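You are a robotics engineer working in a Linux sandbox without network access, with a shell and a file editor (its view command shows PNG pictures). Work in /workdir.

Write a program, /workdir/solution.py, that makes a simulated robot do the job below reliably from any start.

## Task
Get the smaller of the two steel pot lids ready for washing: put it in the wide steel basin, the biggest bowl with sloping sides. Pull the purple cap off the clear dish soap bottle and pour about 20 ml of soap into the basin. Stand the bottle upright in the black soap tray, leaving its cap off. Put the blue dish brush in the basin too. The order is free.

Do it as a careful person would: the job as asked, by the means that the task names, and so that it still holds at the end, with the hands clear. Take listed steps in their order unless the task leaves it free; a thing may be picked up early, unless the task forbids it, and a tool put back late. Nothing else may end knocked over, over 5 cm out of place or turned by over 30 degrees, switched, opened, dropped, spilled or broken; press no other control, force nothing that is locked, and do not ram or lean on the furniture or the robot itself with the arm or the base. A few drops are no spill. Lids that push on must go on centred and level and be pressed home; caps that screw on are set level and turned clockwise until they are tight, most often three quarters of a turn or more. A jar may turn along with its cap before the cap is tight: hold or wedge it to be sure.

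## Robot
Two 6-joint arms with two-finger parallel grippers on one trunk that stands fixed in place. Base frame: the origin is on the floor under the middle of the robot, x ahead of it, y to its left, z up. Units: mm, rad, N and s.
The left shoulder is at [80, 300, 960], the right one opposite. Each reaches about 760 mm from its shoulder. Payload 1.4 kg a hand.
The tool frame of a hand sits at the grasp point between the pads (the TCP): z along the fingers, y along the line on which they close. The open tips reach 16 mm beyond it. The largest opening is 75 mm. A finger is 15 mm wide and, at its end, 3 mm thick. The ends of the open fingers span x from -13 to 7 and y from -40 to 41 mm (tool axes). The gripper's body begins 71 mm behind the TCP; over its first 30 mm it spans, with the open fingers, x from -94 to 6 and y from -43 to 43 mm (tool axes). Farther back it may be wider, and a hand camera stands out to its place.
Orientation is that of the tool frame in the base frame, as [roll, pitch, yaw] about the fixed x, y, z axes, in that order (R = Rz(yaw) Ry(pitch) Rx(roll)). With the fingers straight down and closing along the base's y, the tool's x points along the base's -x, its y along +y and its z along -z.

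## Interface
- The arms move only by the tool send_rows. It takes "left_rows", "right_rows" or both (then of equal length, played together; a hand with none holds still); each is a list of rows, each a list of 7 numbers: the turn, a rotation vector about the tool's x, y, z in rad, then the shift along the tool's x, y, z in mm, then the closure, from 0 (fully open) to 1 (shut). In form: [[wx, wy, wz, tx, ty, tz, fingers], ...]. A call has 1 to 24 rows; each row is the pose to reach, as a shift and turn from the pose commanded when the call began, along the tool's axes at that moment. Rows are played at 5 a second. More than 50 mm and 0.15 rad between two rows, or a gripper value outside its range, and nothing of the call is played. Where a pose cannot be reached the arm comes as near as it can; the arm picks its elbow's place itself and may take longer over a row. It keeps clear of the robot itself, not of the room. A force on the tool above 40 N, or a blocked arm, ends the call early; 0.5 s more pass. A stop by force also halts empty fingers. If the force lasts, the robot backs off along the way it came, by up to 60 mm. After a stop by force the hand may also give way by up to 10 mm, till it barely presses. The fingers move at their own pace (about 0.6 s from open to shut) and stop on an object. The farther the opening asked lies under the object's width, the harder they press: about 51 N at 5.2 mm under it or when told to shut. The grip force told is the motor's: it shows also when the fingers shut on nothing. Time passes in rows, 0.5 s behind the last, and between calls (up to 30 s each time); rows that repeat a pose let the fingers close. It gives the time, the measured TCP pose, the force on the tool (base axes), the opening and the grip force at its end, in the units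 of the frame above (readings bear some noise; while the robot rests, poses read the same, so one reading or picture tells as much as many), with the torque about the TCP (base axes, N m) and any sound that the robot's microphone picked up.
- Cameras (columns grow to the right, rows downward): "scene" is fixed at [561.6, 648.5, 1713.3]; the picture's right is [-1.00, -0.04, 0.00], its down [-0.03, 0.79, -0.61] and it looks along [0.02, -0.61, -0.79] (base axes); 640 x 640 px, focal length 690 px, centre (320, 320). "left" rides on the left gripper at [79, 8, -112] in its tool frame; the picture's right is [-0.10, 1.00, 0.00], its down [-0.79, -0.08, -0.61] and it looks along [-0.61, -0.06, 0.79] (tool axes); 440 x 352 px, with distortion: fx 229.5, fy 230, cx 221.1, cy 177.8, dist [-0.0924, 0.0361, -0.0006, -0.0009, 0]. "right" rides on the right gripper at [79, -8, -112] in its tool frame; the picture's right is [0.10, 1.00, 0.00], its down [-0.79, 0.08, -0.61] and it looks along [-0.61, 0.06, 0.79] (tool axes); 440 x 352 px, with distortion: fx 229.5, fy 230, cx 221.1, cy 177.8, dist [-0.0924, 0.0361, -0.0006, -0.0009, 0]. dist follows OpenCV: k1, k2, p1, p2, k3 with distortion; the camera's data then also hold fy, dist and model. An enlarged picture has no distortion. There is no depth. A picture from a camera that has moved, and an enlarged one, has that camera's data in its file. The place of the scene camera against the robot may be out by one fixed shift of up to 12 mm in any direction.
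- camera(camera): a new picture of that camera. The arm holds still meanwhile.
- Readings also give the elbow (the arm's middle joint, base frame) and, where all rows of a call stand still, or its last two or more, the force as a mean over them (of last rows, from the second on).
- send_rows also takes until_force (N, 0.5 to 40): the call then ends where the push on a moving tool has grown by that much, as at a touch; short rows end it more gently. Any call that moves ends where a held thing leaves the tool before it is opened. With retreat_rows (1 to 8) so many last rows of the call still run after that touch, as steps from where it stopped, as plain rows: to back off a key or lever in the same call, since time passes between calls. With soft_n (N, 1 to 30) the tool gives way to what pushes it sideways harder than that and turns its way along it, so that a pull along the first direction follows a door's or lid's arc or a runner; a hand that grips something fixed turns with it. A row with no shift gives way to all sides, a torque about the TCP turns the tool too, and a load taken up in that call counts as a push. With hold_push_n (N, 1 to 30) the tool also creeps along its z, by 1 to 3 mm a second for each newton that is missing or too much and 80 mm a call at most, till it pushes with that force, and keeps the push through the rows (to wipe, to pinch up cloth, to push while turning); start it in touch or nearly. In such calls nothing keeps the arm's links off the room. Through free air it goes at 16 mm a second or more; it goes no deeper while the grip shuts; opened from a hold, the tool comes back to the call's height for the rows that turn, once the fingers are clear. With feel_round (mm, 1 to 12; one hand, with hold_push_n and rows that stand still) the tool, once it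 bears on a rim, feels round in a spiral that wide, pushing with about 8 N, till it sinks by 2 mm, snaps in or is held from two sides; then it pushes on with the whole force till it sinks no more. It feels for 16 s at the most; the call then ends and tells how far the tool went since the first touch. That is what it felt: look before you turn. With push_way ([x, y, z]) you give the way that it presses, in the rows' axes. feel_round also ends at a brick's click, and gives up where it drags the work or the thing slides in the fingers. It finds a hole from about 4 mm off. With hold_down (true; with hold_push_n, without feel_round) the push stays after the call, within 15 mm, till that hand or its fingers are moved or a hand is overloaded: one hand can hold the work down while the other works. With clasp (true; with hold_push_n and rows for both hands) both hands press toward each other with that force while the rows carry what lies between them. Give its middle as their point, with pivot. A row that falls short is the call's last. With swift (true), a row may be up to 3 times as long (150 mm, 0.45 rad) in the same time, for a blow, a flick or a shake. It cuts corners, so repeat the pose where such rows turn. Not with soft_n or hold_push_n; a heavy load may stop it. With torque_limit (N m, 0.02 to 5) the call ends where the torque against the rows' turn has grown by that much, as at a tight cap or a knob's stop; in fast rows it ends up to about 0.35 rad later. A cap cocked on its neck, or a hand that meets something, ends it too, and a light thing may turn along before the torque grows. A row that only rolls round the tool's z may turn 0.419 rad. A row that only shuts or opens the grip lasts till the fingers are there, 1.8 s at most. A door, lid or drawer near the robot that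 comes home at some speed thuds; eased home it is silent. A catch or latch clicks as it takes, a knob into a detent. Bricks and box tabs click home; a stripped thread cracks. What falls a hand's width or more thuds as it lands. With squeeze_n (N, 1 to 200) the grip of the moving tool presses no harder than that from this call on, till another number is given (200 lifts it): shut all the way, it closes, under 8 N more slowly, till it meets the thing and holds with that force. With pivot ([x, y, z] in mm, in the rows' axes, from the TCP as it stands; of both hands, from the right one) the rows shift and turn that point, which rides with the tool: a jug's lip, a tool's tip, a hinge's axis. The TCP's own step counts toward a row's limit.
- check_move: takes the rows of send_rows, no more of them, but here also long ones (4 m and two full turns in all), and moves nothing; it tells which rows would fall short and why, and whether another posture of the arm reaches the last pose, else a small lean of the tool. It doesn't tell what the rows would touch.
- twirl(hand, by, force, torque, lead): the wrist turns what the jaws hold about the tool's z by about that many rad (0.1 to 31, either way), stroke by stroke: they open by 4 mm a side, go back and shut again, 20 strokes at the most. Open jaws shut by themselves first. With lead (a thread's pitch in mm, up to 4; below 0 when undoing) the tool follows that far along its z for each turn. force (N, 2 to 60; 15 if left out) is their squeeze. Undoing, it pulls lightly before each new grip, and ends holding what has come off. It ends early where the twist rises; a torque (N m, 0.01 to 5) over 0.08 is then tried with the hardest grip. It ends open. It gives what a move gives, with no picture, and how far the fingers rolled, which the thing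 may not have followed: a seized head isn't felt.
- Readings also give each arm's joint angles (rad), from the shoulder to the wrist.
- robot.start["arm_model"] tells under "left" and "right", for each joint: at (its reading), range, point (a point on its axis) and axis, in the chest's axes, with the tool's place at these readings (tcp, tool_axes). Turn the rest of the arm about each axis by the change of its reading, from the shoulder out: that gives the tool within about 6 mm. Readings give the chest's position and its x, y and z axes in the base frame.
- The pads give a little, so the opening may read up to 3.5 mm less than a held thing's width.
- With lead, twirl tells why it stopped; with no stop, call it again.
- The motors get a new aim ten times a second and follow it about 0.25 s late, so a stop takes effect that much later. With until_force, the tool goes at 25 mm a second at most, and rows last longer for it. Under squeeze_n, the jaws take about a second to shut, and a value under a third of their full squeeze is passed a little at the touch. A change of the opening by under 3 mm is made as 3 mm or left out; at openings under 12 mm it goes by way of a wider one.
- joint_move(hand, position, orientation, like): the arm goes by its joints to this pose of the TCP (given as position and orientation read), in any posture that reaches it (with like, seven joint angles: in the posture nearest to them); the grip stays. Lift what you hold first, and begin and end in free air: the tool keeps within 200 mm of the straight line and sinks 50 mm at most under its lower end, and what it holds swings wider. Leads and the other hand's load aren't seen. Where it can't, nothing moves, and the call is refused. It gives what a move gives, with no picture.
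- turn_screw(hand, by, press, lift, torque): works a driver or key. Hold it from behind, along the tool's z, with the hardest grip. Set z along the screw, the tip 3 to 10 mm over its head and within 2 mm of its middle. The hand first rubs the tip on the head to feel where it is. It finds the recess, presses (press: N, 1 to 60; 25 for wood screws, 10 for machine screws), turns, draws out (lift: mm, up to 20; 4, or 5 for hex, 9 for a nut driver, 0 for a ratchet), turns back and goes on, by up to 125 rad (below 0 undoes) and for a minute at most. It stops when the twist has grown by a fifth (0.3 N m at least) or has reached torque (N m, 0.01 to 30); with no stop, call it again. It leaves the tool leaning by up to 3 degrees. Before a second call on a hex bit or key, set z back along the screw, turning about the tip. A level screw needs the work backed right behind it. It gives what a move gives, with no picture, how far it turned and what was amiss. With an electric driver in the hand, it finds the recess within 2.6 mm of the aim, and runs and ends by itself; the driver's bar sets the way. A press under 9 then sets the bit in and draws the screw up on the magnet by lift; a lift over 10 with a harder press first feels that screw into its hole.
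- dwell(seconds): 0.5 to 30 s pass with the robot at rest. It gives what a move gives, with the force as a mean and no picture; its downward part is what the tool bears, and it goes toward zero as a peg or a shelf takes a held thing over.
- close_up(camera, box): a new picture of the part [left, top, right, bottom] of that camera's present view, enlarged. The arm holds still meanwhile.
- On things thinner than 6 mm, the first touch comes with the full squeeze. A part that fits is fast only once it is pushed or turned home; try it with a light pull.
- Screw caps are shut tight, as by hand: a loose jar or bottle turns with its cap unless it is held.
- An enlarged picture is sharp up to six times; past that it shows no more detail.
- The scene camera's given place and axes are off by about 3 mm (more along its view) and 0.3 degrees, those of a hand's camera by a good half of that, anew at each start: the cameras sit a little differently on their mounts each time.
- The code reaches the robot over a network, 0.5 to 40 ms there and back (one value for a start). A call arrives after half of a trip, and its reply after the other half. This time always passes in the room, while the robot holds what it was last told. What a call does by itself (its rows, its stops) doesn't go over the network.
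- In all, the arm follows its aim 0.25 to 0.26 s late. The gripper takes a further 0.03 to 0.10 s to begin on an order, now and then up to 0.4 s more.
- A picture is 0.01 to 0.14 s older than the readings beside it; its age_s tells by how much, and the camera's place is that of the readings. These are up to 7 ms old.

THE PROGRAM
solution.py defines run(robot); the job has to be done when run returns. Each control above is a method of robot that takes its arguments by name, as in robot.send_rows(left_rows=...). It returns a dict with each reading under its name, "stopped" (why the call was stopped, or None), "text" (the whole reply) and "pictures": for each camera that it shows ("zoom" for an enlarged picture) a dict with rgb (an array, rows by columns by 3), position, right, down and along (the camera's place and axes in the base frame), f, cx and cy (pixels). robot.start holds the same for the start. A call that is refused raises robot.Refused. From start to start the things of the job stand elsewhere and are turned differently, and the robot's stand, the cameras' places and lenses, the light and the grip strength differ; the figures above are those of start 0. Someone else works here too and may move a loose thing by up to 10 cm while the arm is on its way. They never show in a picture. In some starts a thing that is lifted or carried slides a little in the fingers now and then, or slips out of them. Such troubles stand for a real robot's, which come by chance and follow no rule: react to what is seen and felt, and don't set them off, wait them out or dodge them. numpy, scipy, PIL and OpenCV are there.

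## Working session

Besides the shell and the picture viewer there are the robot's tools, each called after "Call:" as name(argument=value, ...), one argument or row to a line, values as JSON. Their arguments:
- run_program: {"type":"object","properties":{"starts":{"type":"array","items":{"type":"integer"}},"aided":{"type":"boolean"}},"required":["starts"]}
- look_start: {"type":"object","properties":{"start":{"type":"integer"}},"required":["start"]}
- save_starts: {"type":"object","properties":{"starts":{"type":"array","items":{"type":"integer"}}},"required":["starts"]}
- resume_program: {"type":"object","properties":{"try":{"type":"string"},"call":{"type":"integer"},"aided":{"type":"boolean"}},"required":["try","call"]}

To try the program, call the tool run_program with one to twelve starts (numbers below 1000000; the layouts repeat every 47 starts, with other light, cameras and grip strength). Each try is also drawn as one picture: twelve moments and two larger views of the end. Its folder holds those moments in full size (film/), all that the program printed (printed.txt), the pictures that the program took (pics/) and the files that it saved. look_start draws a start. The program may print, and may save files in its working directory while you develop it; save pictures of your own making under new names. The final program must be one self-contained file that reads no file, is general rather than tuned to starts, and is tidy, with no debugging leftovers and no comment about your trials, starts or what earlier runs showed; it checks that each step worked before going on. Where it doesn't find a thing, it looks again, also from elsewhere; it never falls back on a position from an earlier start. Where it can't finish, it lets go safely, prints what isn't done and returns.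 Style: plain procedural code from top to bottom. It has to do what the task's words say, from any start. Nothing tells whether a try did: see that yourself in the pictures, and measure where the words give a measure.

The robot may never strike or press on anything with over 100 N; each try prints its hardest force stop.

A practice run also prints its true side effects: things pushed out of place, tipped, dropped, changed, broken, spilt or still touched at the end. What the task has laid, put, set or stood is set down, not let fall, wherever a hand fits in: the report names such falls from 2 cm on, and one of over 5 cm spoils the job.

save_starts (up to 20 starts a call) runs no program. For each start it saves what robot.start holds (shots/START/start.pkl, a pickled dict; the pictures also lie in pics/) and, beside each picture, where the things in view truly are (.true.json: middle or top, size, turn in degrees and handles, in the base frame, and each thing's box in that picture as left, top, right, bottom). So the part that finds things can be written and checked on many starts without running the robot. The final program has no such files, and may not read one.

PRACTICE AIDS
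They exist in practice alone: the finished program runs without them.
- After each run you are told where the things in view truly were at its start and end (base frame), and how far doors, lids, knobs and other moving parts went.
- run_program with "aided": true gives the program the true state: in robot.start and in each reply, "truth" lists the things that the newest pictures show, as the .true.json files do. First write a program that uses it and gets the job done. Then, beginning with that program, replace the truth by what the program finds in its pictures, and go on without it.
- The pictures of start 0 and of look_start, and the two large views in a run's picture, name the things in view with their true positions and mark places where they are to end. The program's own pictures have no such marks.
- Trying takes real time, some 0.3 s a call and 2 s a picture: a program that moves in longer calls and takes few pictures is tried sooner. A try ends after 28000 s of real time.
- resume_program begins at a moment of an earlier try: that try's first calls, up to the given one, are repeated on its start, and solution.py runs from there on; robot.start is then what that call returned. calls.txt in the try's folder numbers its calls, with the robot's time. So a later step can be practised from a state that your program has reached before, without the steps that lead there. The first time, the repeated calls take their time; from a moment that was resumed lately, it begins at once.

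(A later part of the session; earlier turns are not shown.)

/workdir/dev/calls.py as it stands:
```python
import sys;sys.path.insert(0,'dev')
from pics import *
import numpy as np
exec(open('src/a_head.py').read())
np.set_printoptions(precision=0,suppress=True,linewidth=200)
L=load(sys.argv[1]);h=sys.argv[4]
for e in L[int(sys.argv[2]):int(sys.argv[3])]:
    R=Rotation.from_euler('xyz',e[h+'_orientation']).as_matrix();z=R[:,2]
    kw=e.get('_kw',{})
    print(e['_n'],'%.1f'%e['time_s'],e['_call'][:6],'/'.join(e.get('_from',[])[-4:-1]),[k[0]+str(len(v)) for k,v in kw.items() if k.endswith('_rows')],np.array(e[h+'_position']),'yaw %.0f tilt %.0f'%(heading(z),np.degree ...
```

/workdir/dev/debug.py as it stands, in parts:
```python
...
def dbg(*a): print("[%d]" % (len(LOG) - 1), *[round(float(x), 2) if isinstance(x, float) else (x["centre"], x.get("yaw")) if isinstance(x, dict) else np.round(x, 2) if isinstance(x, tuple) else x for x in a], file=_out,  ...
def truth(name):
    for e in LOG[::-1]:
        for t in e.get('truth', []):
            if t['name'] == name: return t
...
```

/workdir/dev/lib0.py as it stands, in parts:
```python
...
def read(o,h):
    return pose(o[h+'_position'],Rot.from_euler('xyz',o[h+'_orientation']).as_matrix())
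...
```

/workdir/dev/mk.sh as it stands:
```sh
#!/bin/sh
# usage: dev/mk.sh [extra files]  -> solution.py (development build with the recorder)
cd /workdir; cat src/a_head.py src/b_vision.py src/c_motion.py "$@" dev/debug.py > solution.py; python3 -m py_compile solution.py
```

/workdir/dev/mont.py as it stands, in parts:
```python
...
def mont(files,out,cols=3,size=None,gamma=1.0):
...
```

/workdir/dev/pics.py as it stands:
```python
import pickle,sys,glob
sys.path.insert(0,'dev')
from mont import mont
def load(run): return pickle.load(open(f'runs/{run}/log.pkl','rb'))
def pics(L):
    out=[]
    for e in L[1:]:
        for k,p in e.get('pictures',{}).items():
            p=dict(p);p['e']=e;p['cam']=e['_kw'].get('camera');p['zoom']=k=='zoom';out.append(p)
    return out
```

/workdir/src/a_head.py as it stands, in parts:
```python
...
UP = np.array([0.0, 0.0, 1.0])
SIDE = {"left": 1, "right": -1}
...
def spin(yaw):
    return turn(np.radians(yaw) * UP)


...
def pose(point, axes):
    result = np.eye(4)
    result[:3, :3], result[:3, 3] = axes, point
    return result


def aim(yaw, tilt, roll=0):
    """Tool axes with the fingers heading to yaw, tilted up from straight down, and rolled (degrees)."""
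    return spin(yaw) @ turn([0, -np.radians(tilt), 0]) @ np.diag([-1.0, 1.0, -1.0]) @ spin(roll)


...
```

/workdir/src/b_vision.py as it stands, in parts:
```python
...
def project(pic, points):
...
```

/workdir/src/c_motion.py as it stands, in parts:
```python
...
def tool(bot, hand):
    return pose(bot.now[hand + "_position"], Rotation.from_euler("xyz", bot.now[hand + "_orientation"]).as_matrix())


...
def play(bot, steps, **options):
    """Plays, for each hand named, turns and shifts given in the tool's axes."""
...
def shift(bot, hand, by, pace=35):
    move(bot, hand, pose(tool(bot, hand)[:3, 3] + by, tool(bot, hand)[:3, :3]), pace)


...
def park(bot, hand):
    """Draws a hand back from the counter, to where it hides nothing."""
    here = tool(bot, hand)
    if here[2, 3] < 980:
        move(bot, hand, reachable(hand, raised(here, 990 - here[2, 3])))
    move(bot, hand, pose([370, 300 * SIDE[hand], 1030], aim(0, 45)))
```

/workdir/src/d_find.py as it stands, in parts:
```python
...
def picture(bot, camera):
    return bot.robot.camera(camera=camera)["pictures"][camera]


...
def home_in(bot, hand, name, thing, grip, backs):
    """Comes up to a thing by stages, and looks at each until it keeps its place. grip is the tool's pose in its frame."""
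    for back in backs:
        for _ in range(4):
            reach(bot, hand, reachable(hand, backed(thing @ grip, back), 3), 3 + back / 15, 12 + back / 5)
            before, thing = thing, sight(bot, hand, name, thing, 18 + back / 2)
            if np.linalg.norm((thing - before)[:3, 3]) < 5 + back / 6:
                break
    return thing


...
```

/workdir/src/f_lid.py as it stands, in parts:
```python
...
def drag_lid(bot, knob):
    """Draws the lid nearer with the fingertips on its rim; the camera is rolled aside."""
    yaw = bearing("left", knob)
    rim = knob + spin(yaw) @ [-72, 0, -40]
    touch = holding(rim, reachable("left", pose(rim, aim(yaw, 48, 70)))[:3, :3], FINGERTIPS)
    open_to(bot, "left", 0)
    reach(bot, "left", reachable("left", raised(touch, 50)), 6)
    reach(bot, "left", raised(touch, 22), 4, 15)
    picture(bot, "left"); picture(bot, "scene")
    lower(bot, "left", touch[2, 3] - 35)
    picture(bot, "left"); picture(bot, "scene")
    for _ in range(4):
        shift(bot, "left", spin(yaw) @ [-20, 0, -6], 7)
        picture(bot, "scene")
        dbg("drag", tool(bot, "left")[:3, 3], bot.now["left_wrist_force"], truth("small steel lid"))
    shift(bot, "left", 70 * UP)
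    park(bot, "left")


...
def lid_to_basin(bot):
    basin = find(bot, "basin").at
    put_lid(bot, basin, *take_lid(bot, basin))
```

View /workdir/runs/021_start33/film.png

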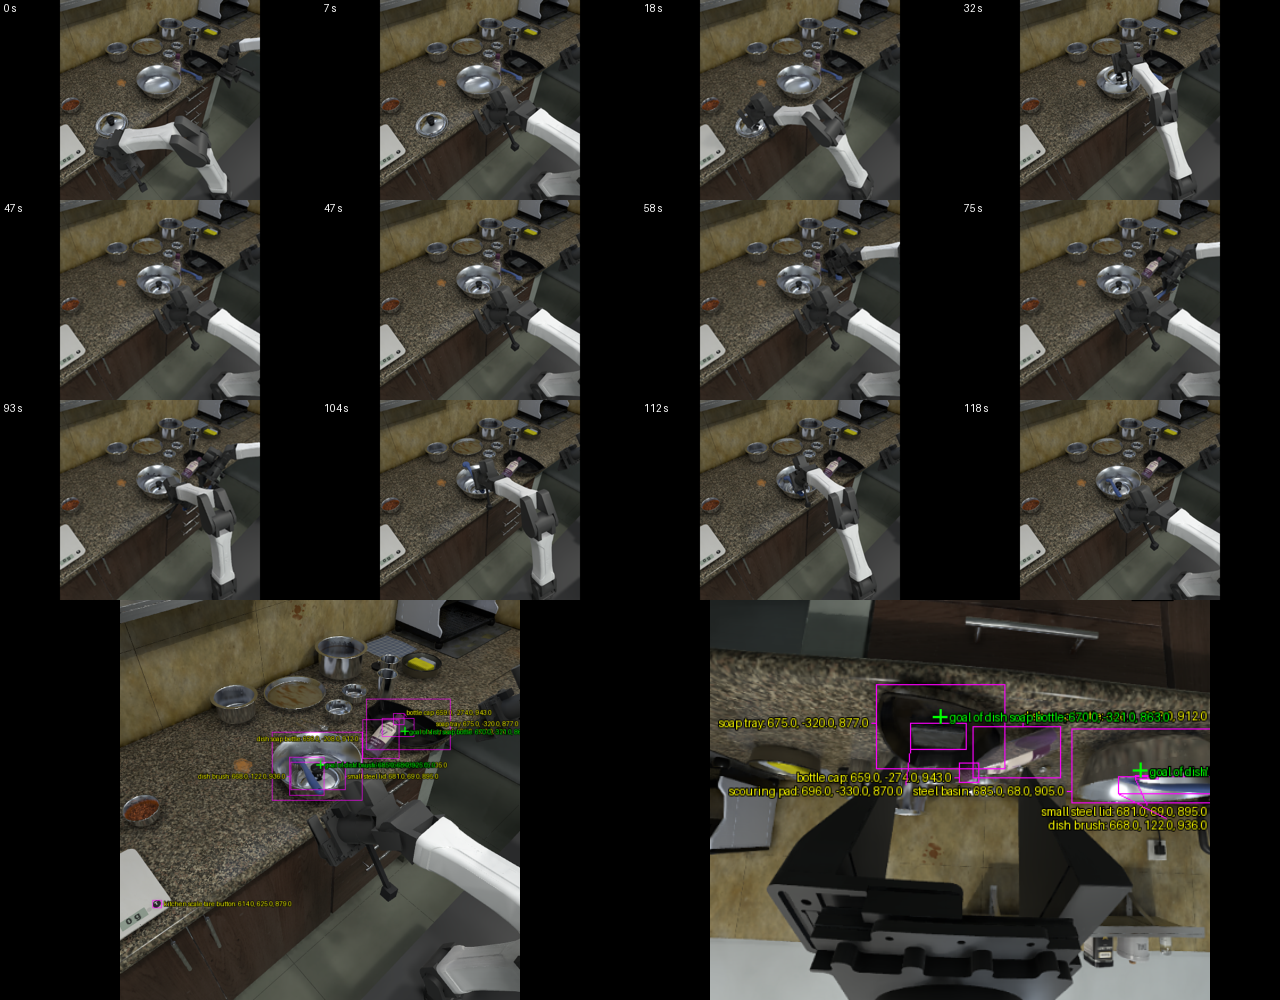

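```bash
cd /workdir; python3 - <<'E'
import sys;sys.path.insert(0,'dev')
from pics import *
exec(open('src/a_head.py').read());exec(open('src/b_vision.py').read())
P=[p for p in pics(load('021_start43')) if 'drag_lid' in p['e']['_from']]
ims=[P[0]['rgb'],P[2]['rgb']]
for i in (3,4):
    u,v=project(P[i],[740,374,890]).astype(int);ims.append(cv2.resize(np.pad(P[i]['rgb'],((100,100),(100,100),(0,0)))[v+30:v+170,u+20:u+180],(400,350),interpolation=cv2.INTER_CUBIC))
mont(ims,'view/a.png',4,400,0.75)
E
python3 dev/calls.py 021_start43 16 33 left
```

```text
16 16.7 send_r take_lid/drag_lid/open_to ['l4'] [709. 362. 942.] yaw 7 tilt 51 w 0.0 g 46.6 F [-2. -0.  0.] 
17 19.6 send_r drag_lid/reach/move ['l11'] [688. 360. 894.] yaw 5 tilt 46 w 0.0 g 46.3 F [-2. -0. -1.] 
18 20.3 send_r drag_lid/reach/move ['l1'] [690. 360. 909.] yaw 5 tilt 48 w 0.0 g 46.1 F [-2. -0. -1.] 
19 21.2 send_r drag_lid/reach/move ['l2'] [691. 361. 901.] yaw 5 tilt 49 w 0.0 g 45.6 F [0. 1. 2.] 
20 22.1 send_r drag_lid/reach/move ['l2'] [690. 362. 882.] yaw 6 tilt 48 w 0.0 g 46.4 F [-2.  1.  2.] 
21 22.1 camera lid_to_basin/take_lid/drag_lid [] [690. 362. 882.] yaw 6 tilt 48 w 0.0 g 46.4 F [-2.  1.  2.] 
22 22.1 camera lid_to_basin/take_lid/drag_lid [] [690. 362. 882.] yaw 6 tilt 48 w 0.0 g 46.4 F [-2.  1.  2.] 
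23 23.3 send_r lower/shift/move ['l3'] [691. 362. 875.] yaw 6 tilt 48 w 0.0 g 45.6 F [-2. -0.  2.] 
24 24.5 send_r lower/shift/move ['l3'] [691. 362. 869.] yaw 6 tilt 48 w 0.0 g 45.6 F [-1. -0.  2.] 
25 25.6 send_r lower/shift/move ['l3'] [691. 362. 862.] yaw 6 tilt 48 w 0.0 g 45.7 F [-2. -1.  1.] 
26 26.7 send_r lower/shift/move ['l3'] [692. 361. 860.] yaw 6 tilt 49 w 0.0 g 46.0 F [-4. -0.  3.] 
27 27.9 send_r lower/shift/move ['l3'] [693. 362. 860.] yaw 6 tilt 49 w 0.0 g 46.7 F [-2. -1.  5.] 
28 27.9 camera lid_to_basin/take_lid/drag_lid [] [693. 362. 860.] yaw 6 tilt 49 w 0.0 g 46.7 F [-2. -1.  5.] 
29 27.9 camera lid_to_basin/take_lid/drag_lid [] [693. 362. 860.] yaw 6 tilt 49 w 0.0 g 46.7 F [-2. -1.  5.] 
30 29.1 send_r drag_lid/shift/move ['l3'] [688. 360. 858.] yaw 5 tilt 53 w 0.0 g 46.3 F [9. 1. 1.] 
31 29.1 camera lid_to_basin/take_lid/drag_lid [] [688. 360. 858.] yaw 5 tilt 53 w 0.0 g 46.3 F [9. 1. 1.] 
32 30.2 send_r drag_lid/shift/move ['l3'] [670. 359. 857.] yaw 5 tilt 54 w 0.0 g 46.0 F [8. 0. 1.] 
```

View /workdir/view/a.png

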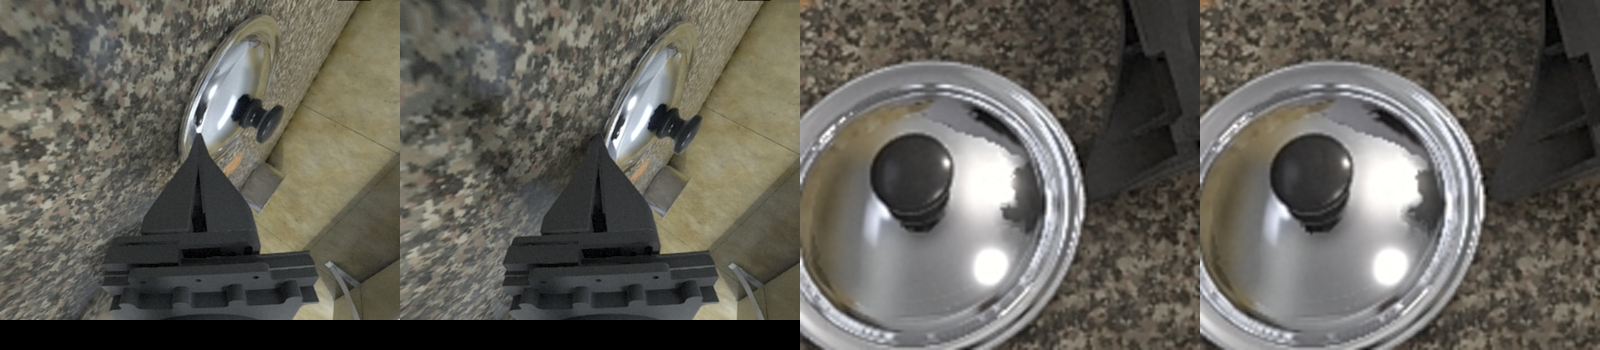

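```bash
cd /workdir; python3 - <<'E'
s=open('src/f_lid.py').read()
s=s.replace("spin(yaw) @ [-72, 0, -40]","spin(yaw) @ [-55, 0, -34]")
a=s.index("    for _ in range(4):\n        shift(");b=s.index('    shift(bot, "left", 70 * UP)')
s=s[:a]+'''    for _ in range(2):
        axes = tool(bot, "left")[:3, :3]
        back = spin(yaw) @ [-4, 0, 0] @ axes
        play(bot, {"left": [[0, 0, 0, *(k * back)] for k in range(1, 13)]}, hold_push_n=6, push_way=list(map(float, -UP @ axes)))
        picture(bot, "scene")
        dbg("drag", tool(bot, "left")[:3, 3], bot.now["left_wrist_force"], truth("small steel lid"))
'''+s[b:]
open('src/f_lid.py','w').write(s)
s=open('src/c_motion.py').read()
s=s.replace("pose([370, 300 * SIDE[hand], 1030], aim(0, 45))","pose([345, 320 * SIDE[hand], 970], aim(0, 40))").replace("if here[2, 3] < 980:","if here[0, 3] > 420 and here[2, 3] < 980:")
open('src/c_motion.py','w').write(s)
E
cat > dev/x4.py <<'E'


def run(robot):
    bot = SimpleNamespace(robot=robot, now=robot.start, closure={"left": 0.0, "right": 0.0}, loads={})
    bot.first = {hand: tool(bot, hand) for hand in SIDE}
    for hand in SIDE: park(bot, hand)
    lid_to_basin(bot)
E
dev/mk.sh src/d_find.py src/f_lid.py src/g_brush.py dev/x4.py
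```

```text
(no output)
```

Call:
run_program(
  starts=[13,43],
  aided=true,
)

```text
start 13: the program ran to its end; ended at 71 s after 74 calls; force stops 0; side effects: none; picture: runs/022_start13/film.png
truly, at the start (base frame, mm): small steel lid middle [810.0, 334.0, 887.0], turned -105.0 degrees; steel basin middle [740.0, 60.0, 905.0], turned -180.0 degrees; dish soap bottle middle [700.0, -120.0, 942.0], turned 180.0 degrees; black soap tray top [720.0, -320.0, 863.0], turned 180.0 degrees; dish brush middle [720.0, -180.0, 880.0], turned -180.0 degrees; soap tray middle [725.0, -319.0, 877.0], turned 180.0 degrees; scouring pad middle [746.0, -329.0, 870.0]; bottle cap middle [700.0, -120.0, 1015.0], turned 180.0 degrees
truly, at the end (base frame, mm): small steel lid middle [809.0, 335.0, 887.0], turned -105.0 degrees; steel basin middle [740.0, 60.0, 905.0], turned -180.0 degrees; dish soap bottle middle [700.0, -120.0, 942.0], turned 180.0 degrees; black soap tray top [720.0, -320.0, 863.0], turned 180.0 degrees; dish brush middle [720.0, -180.0, 880.0], turned -180.0 degrees; lentil bowl middle [950.0, 525.0, 880.0], turned 180.0 degrees; soap tray middle [725.0, -319.0, 877.0], turned 180.0 degrees; bottle cap middle [700.0, -120.0, 1015.0], turned 180.0 degrees; scouring pad middle [746.0, -329.0, 870.0]; right low cupboard door middle [662.0, 331.0, 453.0], turned to 0.0 degrees (shut 0.0, open 108.0)
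truly, parts that move: right low cupboard door turns from 0 (shut) to 108 (open) degrees: 0 at the start, 0 to 0 on the way, 0 at the end
  [74] STOP stopped in row 12 (left hand): the arm was blocked (hand on something outside); the commanded pose is now the measured one

    try: _run(Spy(robot))
         ~~~~^^^^^^^^^^^^
  File "solution.py", line 700, in run
    lid_to_basin(bot)
    ~~~~~~~~~~~~^^^^^
  File "solution.py", line 617, in lid_to_basin
    put_lid(bot, basin, *take_lid(bot, basin))
                         ~~~~~~~~^^^^^^^^^^^^
  File "solution.py", line 582, in take_lid
    drag_lid(bot, knob[:3, 3])
    ~~~~~~~~^^^^^^^^^^^^^^^^^^
  File "solution.py", line 562, in drag_lid
    play(bot, {"left": [[0, 0, 0, *(k * back)] for k in range(1, 13)]}, hold_push_n=6, push_way=list(map(float, -UP @ axes)))
    ~~~~^^^^^^^^^^^^^^^^^^^^^^^^^^^^^^^^^^^^^^^^^^^^^^^^^^^^^^^^^^^^^^^^^^^^^^^^^^^^^^^^^^^^^^^^^^^^^^^^^^^^^^^^^^^^^^^^^^^^^
  File "solution.py", line 384, in play
    raise Trouble(bot.now["stopped"])
<run_path>.Trouble: stopped in row 12 (left hand): the arm was blocked (hand on something outside); the commanded pose is now the measured one

start 43: the program ran to its end; ended at 97 s after 98 calls; force stops 0; side effects: small lid is still touched; picture: runs/022_start43/film.png
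truly, at the start (base frame, mm): small steel lid middle [780.0, 374.0, 887.0], turned 159.0 degrees; steel basin middle [690.0, 110.0, 905.0], turned -180.0 degrees; dish soap bottle middle [720.0, -70.0, 942.0], turned -178.0 degrees; black soap tray top [670.0, -270.0, 863.0], turned 180.0 degrees; dish brush middle [670.0, -130.0, 880.0], turned -180.0 degrees; soap tray middle [675.0, -269.0, 877.0], turned 180.0 degrees; scouring pad middle [696.0, -279.0, 870.0]; bottle cap middle [720.0, -70.0, 1015.0], turned -178.0 degrees
truly, at the end (base frame, mm): small steel lid middle [770.0, 371.0, 887.0], turned 158.0 degrees; steel basin middle [690.0, 110.0, 905.0], turned -180.0 degrees; dish soap bottle middle [720.0, -70.0, 942.0], turned -178.0 degrees; black soap tray top [670.0, -270.0, 863.0], turned 180.0 degrees; dish brush middle [670.0, -130.0, 880.0], turned -180.0 degrees; lentil bowl middle [900.0, 575.0, 880.0], turned 180.0 degrees; soap tray middle [675.0, -269.0, 877.0], turned 180.0 degrees; kettle switch middle [943.0, 693.0, 898.0], turned to 0.0 degrees (shut 0.0, open 14.0); scouring pad middle [696.0, -279.0, 870.0]; teaspoon middle [895.0, -25.0, 867.0], turned 174.0 degrees; kettle middle [1040.0, 717.0, 974.0], turned -90.0 degrees
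truly, parts that move: kettle switch turns from 0 (shut) to 14 (open) degrees: 0 at the start, 0 to 0 on the way, 0 at the end; right low cupboard door turns from 0 (shut) to 108 (open) degrees: 0 at the start, 0 to 0 on the way, 0 at the end
Traceback (most recent call last):
  File "solution.py", line 733, in run
    try: _run(Spy(robot))
         ~~~~^^^^^^^^^^^^
  File "solution.py", line 700, in run
    lid_to_basin(bot)
    ~~~~~~~~~~~~^^^^^
  File "solution.py", line 617, in lid_to_basin
    put_lid(bot, basin, *take_lid(bot, basin))
                         ~~~~~~~~^^^^^^^^^^^^
  File "solution.py", line 588, in take_lid
    grip = grasp(bot, "left", "lid", 33, 42)
  File "solution.py", line 445, in grasp
    raise Trouble(f"the {name} is not between the fingers")
<run_path>.Trouble: the lid is not between the fingers
```

```bash
cd /workdir; ls; ls src dev; wc -l src/*; cat src/a_head.py
```

```text
__pycache__
dev
pics
runs
shots
solution.py
src
src_old1
start0
view
dev:
calls.py
debug.py
e1.py
e2.py
e3.py
e4.py
e5.py
ev1.py
ev2.py
lib0.py
mk.sh
mont.py
pics.py
reg.py
rep.py
t1.py
t10.py
t11.py
t12.py
t13.py
t14.py
t15.py
t16.py
t17.py
t18.py
t19.py
t2.py
t20.py
t21.py
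t22.py
t23.py
t3.py
t4.py
t5.py
t6.py
t7.py
t8.py
t9.py
tab.py
v.py
x1.py
x2.py
x3.py
x4.py
x5.py

src:
a_head.py
b_vision.py
c_motion.py
d_find.py
e_bottle.py
f_lid.py
g_brush.py
  117 src/a_head.py
  243 src/b_vision.py
   96 src/c_motion.py
   77 src/d_find.py
  144 src/e_bottle.py
   84 src/f_lid.py
   76 src/g_brush.py
  837 total
"""Soap into the steel basin, the open bottle into the tray, the small lid and the brush into the basin."""
from types import SimpleNamespace

import cv2
import numpy as np
from scipy.spatial.transform import Rotation

# Sizes in mm. Heights are in the base frame.
COUNTER = 860
RIM_HEIGHT, RIM_RADIUS, FLOOR_HEIGHT = COUNTER + 91, 128, COUNTER + 5
KNOB_HEIGHT, LID_RADIUS = COUNTER + 48, 83
CAP_HEIGHT = COUNTER + 155
HEAD_HEIGHT = COUNTER + 25
TRAY_HEIGHT, PAD_HEIGHT = COUNTER + 34, COUNTER + 16
WORK_AREA = np.array([[470.0, -520.0], [900.0, 640.0]])
UP = np.array([0.0, 0.0, 1.0])
SIDE = {"left": 1, "right": -1}


class Trouble(Exception):
    """A step cannot go on."""


# ---------------------------------------------------------------- geometry

def turn(vector):
    return Rotation.from_rotvec(vector).as_matrix()


def turn_vector(matrix):
    return Rotation.from_matrix(matrix).as_rotvec()


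def spin(yaw):
    return turn(np.radians(yaw) * UP)


def heading(vector):
    return np.degrees(np.arctan2(vector[1], vector[0]))


def wrap(angle, period=360):
    return (angle + period / 2) % period - period / 2


def unit(vector):
    return vector / np.linalg.norm(vector)


def gap(a, b):
    """Distance in plan view."""
    return np.linalg.norm((np.asarray(a) - b)[..., :2], axis=-1)


def pose(point, axes):
    result = np.eye(4)
    result[:3, :3], result[:3, 3] = axes, point
    return result


def aim(yaw, tilt, roll=0):
    """Tool axes with the fingers heading to yaw, tilted up from straight down, and rolled (degrees)."""
    return spin(yaw) @ turn([0, -np.radians(tilt), 0]) @ np.diag([-1.0, 1.0, -1.0]) @ spin(roll)


def to_base(frame, points):
    return np.asarray(points) @ frame[:3, :3].T + frame[:3, 3]


def to_frame(frame, points):
    return (np.asarray(points) - frame[:3, 3]) @ frame[:3, :3]


def raised(frame, by):
    return pose(frame[:3, 3] + by * UP, frame[:3, :3])


def backed(frame, by):
    return pose(frame[:3, 3] - by * frame[:3, 2], frame[:3, :3])


def holding(point, axes, in_tool):
    """The tool pose that brings a point riding with the tool to this place."""
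    return pose(point - axes @ in_tool, axes)


def bearing(hand, point):
    return heading(point - np.array([60, 300 * SIDE[hand], 0]))


def slack(hand, frame):
    """How far a tool pose lies inside the arm's reach (mm) and the wrist's ranges (degrees)."""
    wrist = to_base(frame, [-44, 0, -166.5]) - [60, 300 * SIDE[hand], 960]
    into_plane = spin(-heading(wrist))
    wrist, axes = into_plane @ wrist, into_plane @ frame[:3, :3]
    fingers = axes[:, 2]
    tilt = np.arctan2(fingers[0], -fingers[2])
    out, up = wrist[0] - 20 - 74 * np.sin(tilt), wrist[2] + 74 * np.cos(tilt)
    stretch = np.hypot(out, up)
    forearm = np.arctan2(up, out) - np.arccos(min(1, (stretch ** 2 + 252.3 ** 2 - 264 ** 2) / (2 * stretch * 252.3)))
    unrolled = np.array([-np.cos(tilt), 0, -np.sin(tilt)])
    roll = np.arctan2(np.cross(unrolled, axes[:, 0]) @ fingers, unrolled @ axes[:, 0])
    angles = np.degrees([1.329 + forearm - tilt, np.arcsin(fingers[1]), roll])
    return min(516 - stretch, *(np.array([88, 88, 118]) - np.abs(angles)))




def reachable(hand, frame, spare=12):
    """A tool pose, with the fingers tilted up by as much as the arm needs to get there."""
    across = unit(np.cross(frame[:3, 2] + [0.05, 0, 0], UP))
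    tilted = [pose(frame[:3, 3], turn(np.radians(more) * across) @ frame[:3, :3]) for more in range(35)]
    return next((one for one in tilted if slack(hand, one) > spare), tilted[-1])


def tilt_of(frame):
    return np.degrees(np.arccos(-frame[2, 2]))
```

```bash
cd /workdir; cat src/b_vision.py
```

```text
# ---------------------------------------------------------------- shapes: lists of convex parts

def ring(rx, ry, z, power=2.0):
    a = np.linspace(0, 2 * np.pi, 32, endpoint=False)
    x, y = (np.sign(w) * np.abs(w) ** (2 / power) for w in (np.cos(a), np.sin(a)))
    return np.c_[rx * x, ry * y, np.full(32, z)]


def loft(rings):
    return [np.vstack(pair) for pair in zip(rings, rings[1:])]


def lathe(profile):
    return loft([ring(r, r, z) for r, z in profile])


def turned(shape, axes):
    return [part @ axes.T for part in shape]


# The knob's outline takes in its mirror image in the lid.
KNOB = lathe([(9, -34), (14, -31), (11.5, -25), (16, -22.5), (16.3, -19.5), (10, -13), (10, -7), (13, -4.5), (20, -2),
              (20, 3), (16.3, 5.5), (8, 6.5)])
CAP = lathe([(13.5, -12), (13.5, 11), (12.5, 12)])
COLLAR = lathe([(12.8, -17), (12.8, -15)])
# The brush lies along +x from the middle of its head: x, half width, half thickness, z.
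BRUSH_SPINE = np.array([[2, 11.5, 4, 1], [25, 9.5, 5.5, 5], [50, 8.5, 6, 7], [75, 9.5, 6.5, 5.5], [100, 11, 7, 2],
                        [135, 12.5, 8, -5], [165, 13, 8, -11], [205, 12.5, 7, -16], [218, 10, 5.5, -17], [225, 3, 2, -17]])
HANDLE = loft([ring(w, t, 0)[:, [2, 0, 1]] + [x, 0, z] for x, w, t, z in BRUSH_SPINE])
BRUSH = lathe([(20, -4), (21.5, -1.5), (21.5, 0), (18, 4), (10.5, 6)]) + HANDLE
GRIP_ON_NECK, GRIP_ON_HANDLE = np.array([48, 0, 7]), np.array([160, 0, -10])
TRAY_RIM = np.array([[-157, -65], [-147, -8], [-135, 32], [-110, 66], [-60, 91], [0, 100], [60, 87], [100, 64], [141, 26],
                     [159, -63], [142, -75], [70, -95], [0, -101], [-70, -96], [-140, -79]], float)
TRAY = [np.c_[TRAY_RIM, np.zeros(len(TRAY_RIM))]]
PAD = loft([ring(37.5, 45, z, 20) for z in (-10, 0)])


# ---------------------------------------------------------------- pictures

def project(pic, points):
    d = np.asarray(points, float) - pic["position"]
    depth = np.maximum(d @ pic["along"], 1e-3)
    x, y = np.clip(d @ pic["right"] / depth, -3, 3), np.clip(d @ pic["down"] / depth, -3, 3)
    if "dist" in pic:
        k1, k2, p1, p2, k3 = pic["dist"]
        r = x * x + y * y
        s = 1 + r * (k1 + r * (k2 + r * k3))
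        x, y = x * s + 2 * p1 * x * y + p2 * (r + 2 * x * x), y * s + p1 * (r + 2 * y * y) + 2 * p2 * x * y
    return np.stack([pic["cx"] + pic["f"] * x, pic["cy"] + pic.get("fy", pic["f"]) * y], -1)


def at_height(pic, point, z):
    """Where the line of sight through a point meets a level plane."""
    ray = point - pic["position"]
    return pic["position"] + ray * (z - pic["position"][2]) / ray[..., 2:]


def blur(image, sigma):
    return cv2.GaussianBlur(image, (0, 0), sigma)


def sample(pic, points, step):
    """The log colours that a picture shows at a grid of points, step mm apart; NaN outside of it."""
    pixels = project(pic, points).astype(np.float32)
    per_step = step * pic["f"] / np.linalg.norm(points.mean((0, 1)) - pic["position"])
    image = blur(pic["rgb"].astype(np.float32), max(0.5, 0.45 * per_step))
    return np.log(8 + cv2.remap(image, pixels[..., 0], pixels[..., 1], cv2.INTER_LINEAR, borderValue=(np.nan,) * 3))


def level_grid(corners, z, step):
    x, y = np.meshgrid(*(np.arange(lo, hi, step) for lo, hi in np.transpose(corners)))
    return np.dstack([x, y, np.full(x.shape, z)])


def ramp(value, low, high):
    return np.clip((value - low) / (high - low), 0, 1)


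def purple(colour):
    r, g, b = np.moveaxis(colour, -1, 0)
    return ramp(np.minimum((r + b) / 2, np.minimum(r, b) + 0.08) - g, 0.02, 0.3)


def blue(colour, least=0.12):
    r, g, b = np.moveaxis(colour, -1, 0)
    return ramp(np.minimum(b - g, 0.6 * (b - r) - np.maximum(r - g, 0)), least, 0.12 + 1.6 * least)


def bluish(colour):
    """Blue, taking in the pale sheen that it has from close by."""
    return blue(colour, 0.01)


def dark(colour):
    return 1 - ramp(colour.mean(-1), 3.3, 4.1)


def black(colour):
    """Dark and without the warm tone of the counter."""
    return 1 - ramp(colour.mean(-1) + 3 * (colour[..., 0] - colour[..., 2]), 3.5, 4.6)


def light(colour):
    return ramp(colour.mean(-1), 2.6, 4.2)


def match(pic, shape, tint, guess, span, step, depths=(1.0,), band=6):
    """Lays a shape's outline over the tinted patch that fits it best within span of the guess.

    depths are the distances to try, as multiples of the guess's. Returns the shape's place and the fit, -1 to 1.
    """
    eye = pic["position"]
    distance, along = np.linalg.norm(guess - eye), unit(guess - eye)
    right = unit(np.cross(along, UP + 1e-3))
    down = np.cross(along, right)

    def flat(points):
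        return (points - eye) @ np.c_[right, down] * (distance / step / ((points - eye) @ along))[:, None]

    nearest = flat(np.vstack(shape) + eye + min(depths) * (guess - eye))
    low, high = np.floor(nearest.min(0) - 2 * band).astype(int), np.ceil(nearest.max(0) + 2 * band).astype(int)
    play = int(span / step) + 2
    u, v = np.meshgrid(*(np.arange(a - play, b + play) * step for a, b in zip(low, high)))
    image = tint(sample(pic, guess + u[..., None] * right + v[..., None] * down, step))
    seen = np.isfinite(image).astype(np.float32)
    image = np.nan_to_num(image).astype(np.float32)
    image = seen * (blur(image, 1) / (blur(seen, 1) + 1e-6) - blur(image, band) / (blur(seen, band) + 1e-6))
    fits, spots = [], []
    for depth in depths:
        mask = np.zeros(4 * (high - low)[::-1], np.uint8)
        for part in shape:
            corners = 4 * (flat(part + eye + depth * (guess - eye)) - low) + 1.5
            cv2.fillConvexPoly(mask, cv2.convexHull(np.round(16 * corners).astype(np.int32)), 255, cv2.LINE_8, 4)
        mask = cv2.resize(mask.astype(np.float32) / 255, None, fx=0.25, fy=0.25, interpolation=cv2.INTER_AREA)
        model = blur(mask, 1) - blur(mask, band)
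        weight = blur(np.abs(model), band / 2)
        weight /= weight.max()
        common = cv2.matchTemplate(image, model * weight, cv2.TM_CCORR)
        power = cv2.matchTemplate(image ** 2 + 5e-4, weight, cv2.TM_CCORR)
        fit = common / np.sqrt(power * (model ** 2 * weight).sum())
        row, col = np.add(np.unravel_index(fit[1:-1, 1:-1].argmax(), np.subtract(fit.shape, 2)), 1)
        fits.append(fit[row, col])
        spots.append([col + summit(fit[row, col - 1:col + 2]), row + summit(fit[row - 1:row + 2, col])])
    best = int(np.argmax(fits))
    index = best + (summit(fits[best - 1:best + 2]) if 0 < best < len(fits) - 1 else 0)
    depth, col, row = (np.interp(index, range(len(fits)), series) for series in (depths, *np.transpose(spots)))
    return eye + depth * (guess - eye + step * ((col - play) * right + (row - play) * down)), float(fits[best])


def summit(three):
    """Offset of a parabola's top from the middle one of three values."""
    a, b, c = three
    return float(np.clip((c - a) / (2 * max(2 * b - a - c, 1e-9)), -0.5, 0.5))


def peaks(score, grid, count, apart):
    score, found = np.nan_to_num(score, nan=-9), []
    for _ in range(count):
        index = np.unravel_index(score.argmax(), score.shape)
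        found.append((grid[index], float(score[index])))
        score[gap(grid, grid[index]) < apart] = -9
    return found


def roundness(pic, grid, radii):
    """For each point of a level grid, how well the edges at these radii run round it."""
    step = grid[0, 1, 0] - grid[0, 0, 0]
    edge = int(max(radii) / step) + 4
    wide = level_grid([grid[0, 0, :2] - edge * step, grid[-1, -1, :2] + (edge + 0.5) * step], grid[0, 0, 2], step)
    dy, dx = np.nan_to_num(np.gradient(blur(sample(pic, wide, step).mean(-1), 0.7)))
    ways = [blur(w, 1.0) for w in (dx * dx - dy * dy, 2 * dx * dy, dx * dx + dy * dy)]
    u, v = np.meshgrid(*[np.arange(-edge, edge + 1) * step] * 2)
    band = sum(np.exp(-0.5 * ((np.hypot(u, v) - r) / step) ** 2) for r in radii)
    angle = 2 * np.arctan2(v, u)
    return sum(cv2.matchTemplate((way / (ways[2] + 1e-3)).astype(np.float32),
                                 (band * wave / band.sum()).astype(np.float32), cv2.TM_CCORR)
               for way, wave in zip(ways, (np.cos(angle), np.sin(angle))))


def blobs(pic, tint, z, size):
    """A level grid over the work area, and how much a tinted patch of this size stands out at each point."""
    grid = level_grid(WORK_AREA, z, 3)
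    image = tint(sample(pic, grid, 3))
    image = np.nan_to_num(image, nan=np.nanmedian(image) if np.isfinite(image).any() else 0)
    return grid, blur(image, size / 12) - blur(image, size / 4)


def best_match(pic, shape, tint, guesses, yaws, span, step):
    """The best of several guesses and turns of a shape at a known height: place, yaw and fit."""
    tries = []
    for guess in guesses:
        for yaw in yaws:
            place, fit = match(pic, turned(shape, spin(yaw)), tint, guess, span, step)
            tries.append(SimpleNamespace(at=at_height(pic, place, guess[2]), yaw=yaw, fit=fit))
    return max(tries, key=lambda found: found.fit)


def best_turn(pic, shape, tint, guesses, yaws, span, step):
    rough = best_match(pic, shape, tint, guesses, yaws, span, 2 * step)
    return best_match(pic, shape, tint, [rough.at], rough.yaw + (yaws[1] - yaws[0]) * np.linspace(-0.6, 0.6, 7), 15, step)


# ---------------------------------------------------------------- finding things from afar

def spot_basin(pic):
    grid = level_grid(WORK_AREA, RIM_HEIGHT, 2)
    at, fit = peaks(roundness(pic, grid, [RIM_RADIUS - 2, RIM_RADIUS]), grid, 1, 0)[0]
    return SimpleNamespace(at=at, yaw=0, fit=fit)


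def spot_lid(pic):
    """A dark knob in the middle of rings of the small lid's size."""
    low = level_grid(WORK_AREA, COUNTER + 6, 2)
    rings = roundness(pic, low, [68, 75, 82])
    grid, score = blobs(pic, dark, KNOB_HEIGHT - 5, 50)
    tries = []
    for at, _ in peaks(rings, low, 3, 40) + peaks(score, grid, 12, 40):
        found = best_match(pic, KNOB, dark, [np.r_[at[:2], KNOB_HEIGHT]], [0], 16, 1.5)
        found.fit = np.sqrt(max(rings[gap(low, found.at) < 9].max(initial=0), 0) * max(found.fit, 0))
        tries.append(found)
    return max(tries, key=lambda found: found.fit)


def spot_cap(pic, z=CAP_HEIGHT):
    grid, score = blobs(pic, purple, z, 30)
    return best_match(pic, CAP + COLLAR, purple, [at for at, _ in peaks(score, grid, 5, 30)], [0], 20, 1.2)


def spot_brush(pic):
    grid, score = blobs(pic, blue, HEAD_HEIGHT, 40)
    return best_turn(pic, BRUSH, blue, [peaks(score, grid, 1, 0)[0][0]], np.arange(-180, 180, 10), 230, 2)


def spot_tray(pic):
    """The tray, and as its place the middle of the floor that the scouring pad leaves bare."""
    grid, score = blobs(pic, black, PAD_HEIGHT, 200)
    pad = best_turn(pic, PAD, light, [at for at, _ in peaks(score, grid, 4, 120)], np.arange(-90, 90, 15), 120, 1.5)
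    tray = best_turn(pic, TRAY, black, [np.r_[pad.at[:2], TRAY_HEIGHT]], np.arange(-180, 180, 10), 80, 1.1)
    floor, taken = (cv2.convexHull(part[:, :2].astype(np.float32))
                    for part in (tray.at + 0.71 * TRAY[0] @ spin(tray.yaw).T, pad.at + PAD[0] @ spin(pad.yaw).T))
    spots = level_grid([tray.at[:2] - 100, tray.at[:2] + 100], COUNTER + 3, 2).reshape(-1, 3)
    room = [min(cv2.pointPolygonTest(floor, at, True), -cv2.pointPolygonTest(taken, at, True)) for at in spots[:, :2].tolist()]
    return SimpleNamespace(at=spots[np.argmax(room)], yaw=tray.yaw, fit=min(tray.fit, pad.fit))
```

```bash
cd /workdir; cat src/c_motion.py src/d_find.py
```

```text
# ---------------------------------------------------------------- the arms

def tool(bot, hand):
    return pose(bot.now[hand + "_position"], Rotation.from_euler("xyz", bot.now[hand + "_orientation"]).as_matrix())


def opening(bot, hand):
    return bot.now[hand + "_gripper_width"]


def check_loads(bot):
    for hand, load in bot.loads.items():
        if abs(opening(bot, hand) - load.width) > 6:
            raise Trouble(f"the {load.name} has slipped")


def play(bot, steps, **options):
    """Plays, for each hand named, turns and shifts given in the tool's axes."""
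    rows = {hand + "_rows": [[*map(float, step), bot.closure[hand]] for step in steps[hand]] for hand in steps}
    bot.now = bot.robot.send_rows(**rows, **options)
    if bot.now["stopped"]:
        raise Trouble(bot.now["stopped"])
    check_loads(bot)


def move(bot, hand, goal, pace=35):
    """Goes to a pose along a straight line, by at most pace mm a row."""
    for _ in range(6):
        way = np.linalg.inv(tool(bot, hand)) @ goal
        whole = np.r_[turn_vector(way[:3, :3]), way[:3, 3]]
        count = int(max(np.linalg.norm(whole[:3]) * 300, np.linalg.norm(whole[3:])) / pace) + 1
        play(bot, {hand: [whole * k / count for k in range(1, min(count, 24) + 1)]})
        if "out of reach" in bot.now["text"]: dbg("OUT OF REACH", hand, goal[:3, 3], slack(hand, goal), miss(bot, hand, goal))
        if count <= 24:
            return


def miss(bot, hand, goal):
    """How far the tool is from a pose, in mm; a degree counts as 2 mm."""
    way = np.linalg.inv(tool(bot, hand)) @ goal
    return max(np.linalg.norm(way[:3, 3]), 2 * np.degrees(np.linalg.norm(turn_vector(way[:3, :3]))))


def reach(bot, hand, goal, within=4, pace=35):
    """Goes to a pose and makes up for what the soft joints fall short."""
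    for _ in range(4):
        move(bot, hand, goal, pace)
        if miss(bot, hand, goal) < within:
            return
    dbg("short", hand, miss(bot, hand, goal))
    if miss(bot, hand, goal) > within + 15:
        raise Trouble(f"the {hand} hand does not get to its place")


def shift(bot, hand, by, pace=35):
    move(bot, hand, pose(tool(bot, hand)[:3, 3] + by, tool(bot, hand)[:3, :3]), pace)


def lower(bot, hand, lowest):
    """Lets a hand down step by step until it comes to rest; the tool is to be above the height lowest by then."""
    sunk = []
    while len(sunk) < 3 or sum(sunk[-2:]) > 4:
        before = tool(bot, hand)[2, 3]
        if before < lowest:
            raise Trouble(f"there is nothing under the {hand} hand")
        shift(bot, hand, -7 * UP, 3)
        sunk.append(before - tool(bot, hand)[2, 3])
    dbg("lower", tool(bot, hand)[2, 3] - lowest, np.array(sunk))


def open_to(bot, hand, width):
    bot.loads.pop(hand, None)
    bot.closure[hand] = float(1 - width / 75)
    play(bot, {hand: np.zeros((4, 6))}, squeeze_n=200)


def grasp(bot, hand, name, least, most):
    """Shuts a hand on a thing of this width: gently, then fully."""
    bot.closure[hand] = 1.0
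    play(bot, {hand: np.zeros((7, 6))}, squeeze_n=30)
    dbg("grasp", name, opening(bot, hand))
    if not least < opening(bot, hand) < most:
        raise Trouble(f"the {name} is not between the fingers")
    play(bot, {hand: np.zeros((4, 6))}, squeeze_n=200)
    bot.loads[hand] = SimpleNamespace(name=name, width=opening(bot, hand), home=tool(bot, hand))
    return tool(bot, hand)


def park(bot, hand):
    """Draws a hand back from the counter, to where it hides nothing."""
    here = tool(bot, hand)
    if here[0, 3] > 420 and here[2, 3] < 980:
        move(bot, hand, reachable(hand, raised(here, 990 - here[2, 3])))
    move(bot, hand, pose([345, 320 * SIDE[hand], 970], aim(0, 40)))


# ---------------------------------------------------------------- looking for things

# For each thing: how it is found from afar, the least fit that counts, and the hand that may go and look for it.
SPOTTERS = {"basin": (spot_basin, 0.42, "left"), "cap": (spot_cap, 0.55, "right"), "lid": (spot_lid, 0.4, "left"),
            "brush": (spot_brush, 0.6, "right"), "tray": (spot_tray, 0.4, "left")}
# For each thing seen from close by: its shape, tint and size, and the turns to try.
LOOKS = {"cap": (CAP + COLLAR, purple, 20, [0]), "lid": (KNOB, dark, 25, [0]),
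         "brush": (BRUSH, bluish, 35, range(-12, 13, 3)),
         "handle": ([part - GRIP_ON_HANDLE for part in BRUSH], bluish, 45, range(-12, 13, 3))}


def picture(bot, camera):
    return bot.robot.camera(camera=camera)["pictures"][camera]


def close_up(bot, camera, point, radius):
    """An enlarged picture of what lies within radius of a point."""
    pic = dict(bot.robot.start["pictures"][camera])
    if camera != "scene":
        moved = tool(bot, camera) @ np.linalg.inv(bot.first[camera])
        pic.update({way: moved[:3, :3] @ pic[way] for way in ("right", "down", "along")}, position=to_base(moved, pic["position"]))
    size = np.array(pic["rgb"].shape[1::-1])
    half = size / 2 * np.clip(2 * radius * pic["f"] / max((point - pic["position"]) @ pic["along"], 1) / size.min(), 1 / 6, 1)
    middle = np.clip(project(pic, point), half, size - half)
    return bot.robot.close_up(camera=camera, box=[round(edge) for edge in (*(middle - half), *(middle + half))])["pictures"]["zoom"]


def find(bot, name):
    """Finds a thing with the scene camera, else with a hand's camera from above."""
    spot, least, hand = SPOTTERS[name]
    found = spot(picture(bot, "scene"))
    dbg("find", name, found.at, found.yaw, found.fit)
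    if found.fit < least:
        for side in (350, 150):
            move(bot, hand, pose([450, side * SIDE[hand], 1130], aim(0, 18)))
            found = max(found, spot(picture(bot, hand)), key=lambda one: one.fit)
            dbg("survey", name, found.at, found.yaw, found.fit)
        park(bot, hand)
    if found.fit < least:
        raise Trouble(f"the {name} is not to be seen")
    return found


def sight(bot, hand, name, guess, span):
    """The pose of a thing as a hand's camera sees it, within span of a guess; its size tells how far it is."""
    shape, tint, size, yaws = LOOKS[name]
    at, axes = guess[:3, 3], guess[:3, :3]
    pic = close_up(bot, hand, at, size + span)
    depths = 1 + np.clip(1.2 * span / np.linalg.norm(at - pic["position"]), 0.08, 0.3) * np.linspace(-1, 1, 7)
    tries = [(*match(pic, turned(shape, spin(yaw) @ axes), tint, at, span, size / 20, depths, band=4), yaw) for yaw in yaws]
    rough, _, yaw = max(tries, key=lambda one: one[1])
    place, fit = match(pic, turned(shape, spin(yaw) @ axes), tint, rough, 5, size / 45, np.linspace(0.9, 1.1, 9), band=5)
    dbg("sight", name, place, place - at, yaw, fit)
    if fit < 0.48:
        raise Trouble(f"the {name} is not where it was")
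    return pose(place, spin(yaw) @ axes)


def home_in(bot, hand, name, thing, grip, backs):
    """Comes up to a thing by stages, and looks at each until it keeps its place. grip is the tool's pose in its frame."""
    for back in backs:
        for _ in range(4):
            reach(bot, hand, reachable(hand, backed(thing @ grip, back), 3), 3 + back / 15, 12 + back / 5)
            before, thing = thing, sight(bot, hand, name, thing, 18 + back / 2)
            if np.linalg.norm((thing - before)[:3, 3]) < 5 + back / 6:
                break
    return thing


def check_basin(bot, basin):
    """Makes sure, with a hand over it, that the basin still stands where it was found."""
    grid = level_grid([basin[:2] - 120, basin[:2] + 120], RIM_HEIGHT, 2)
    at, fit = peaks(roundness(picture(bot, "scene"), grid, [RIM_RADIUS - 2, RIM_RADIUS]), grid, 1, 0)[0]
    dbg("check basin", at - basin, fit)
    return at if fit > 0.3 else basin
```

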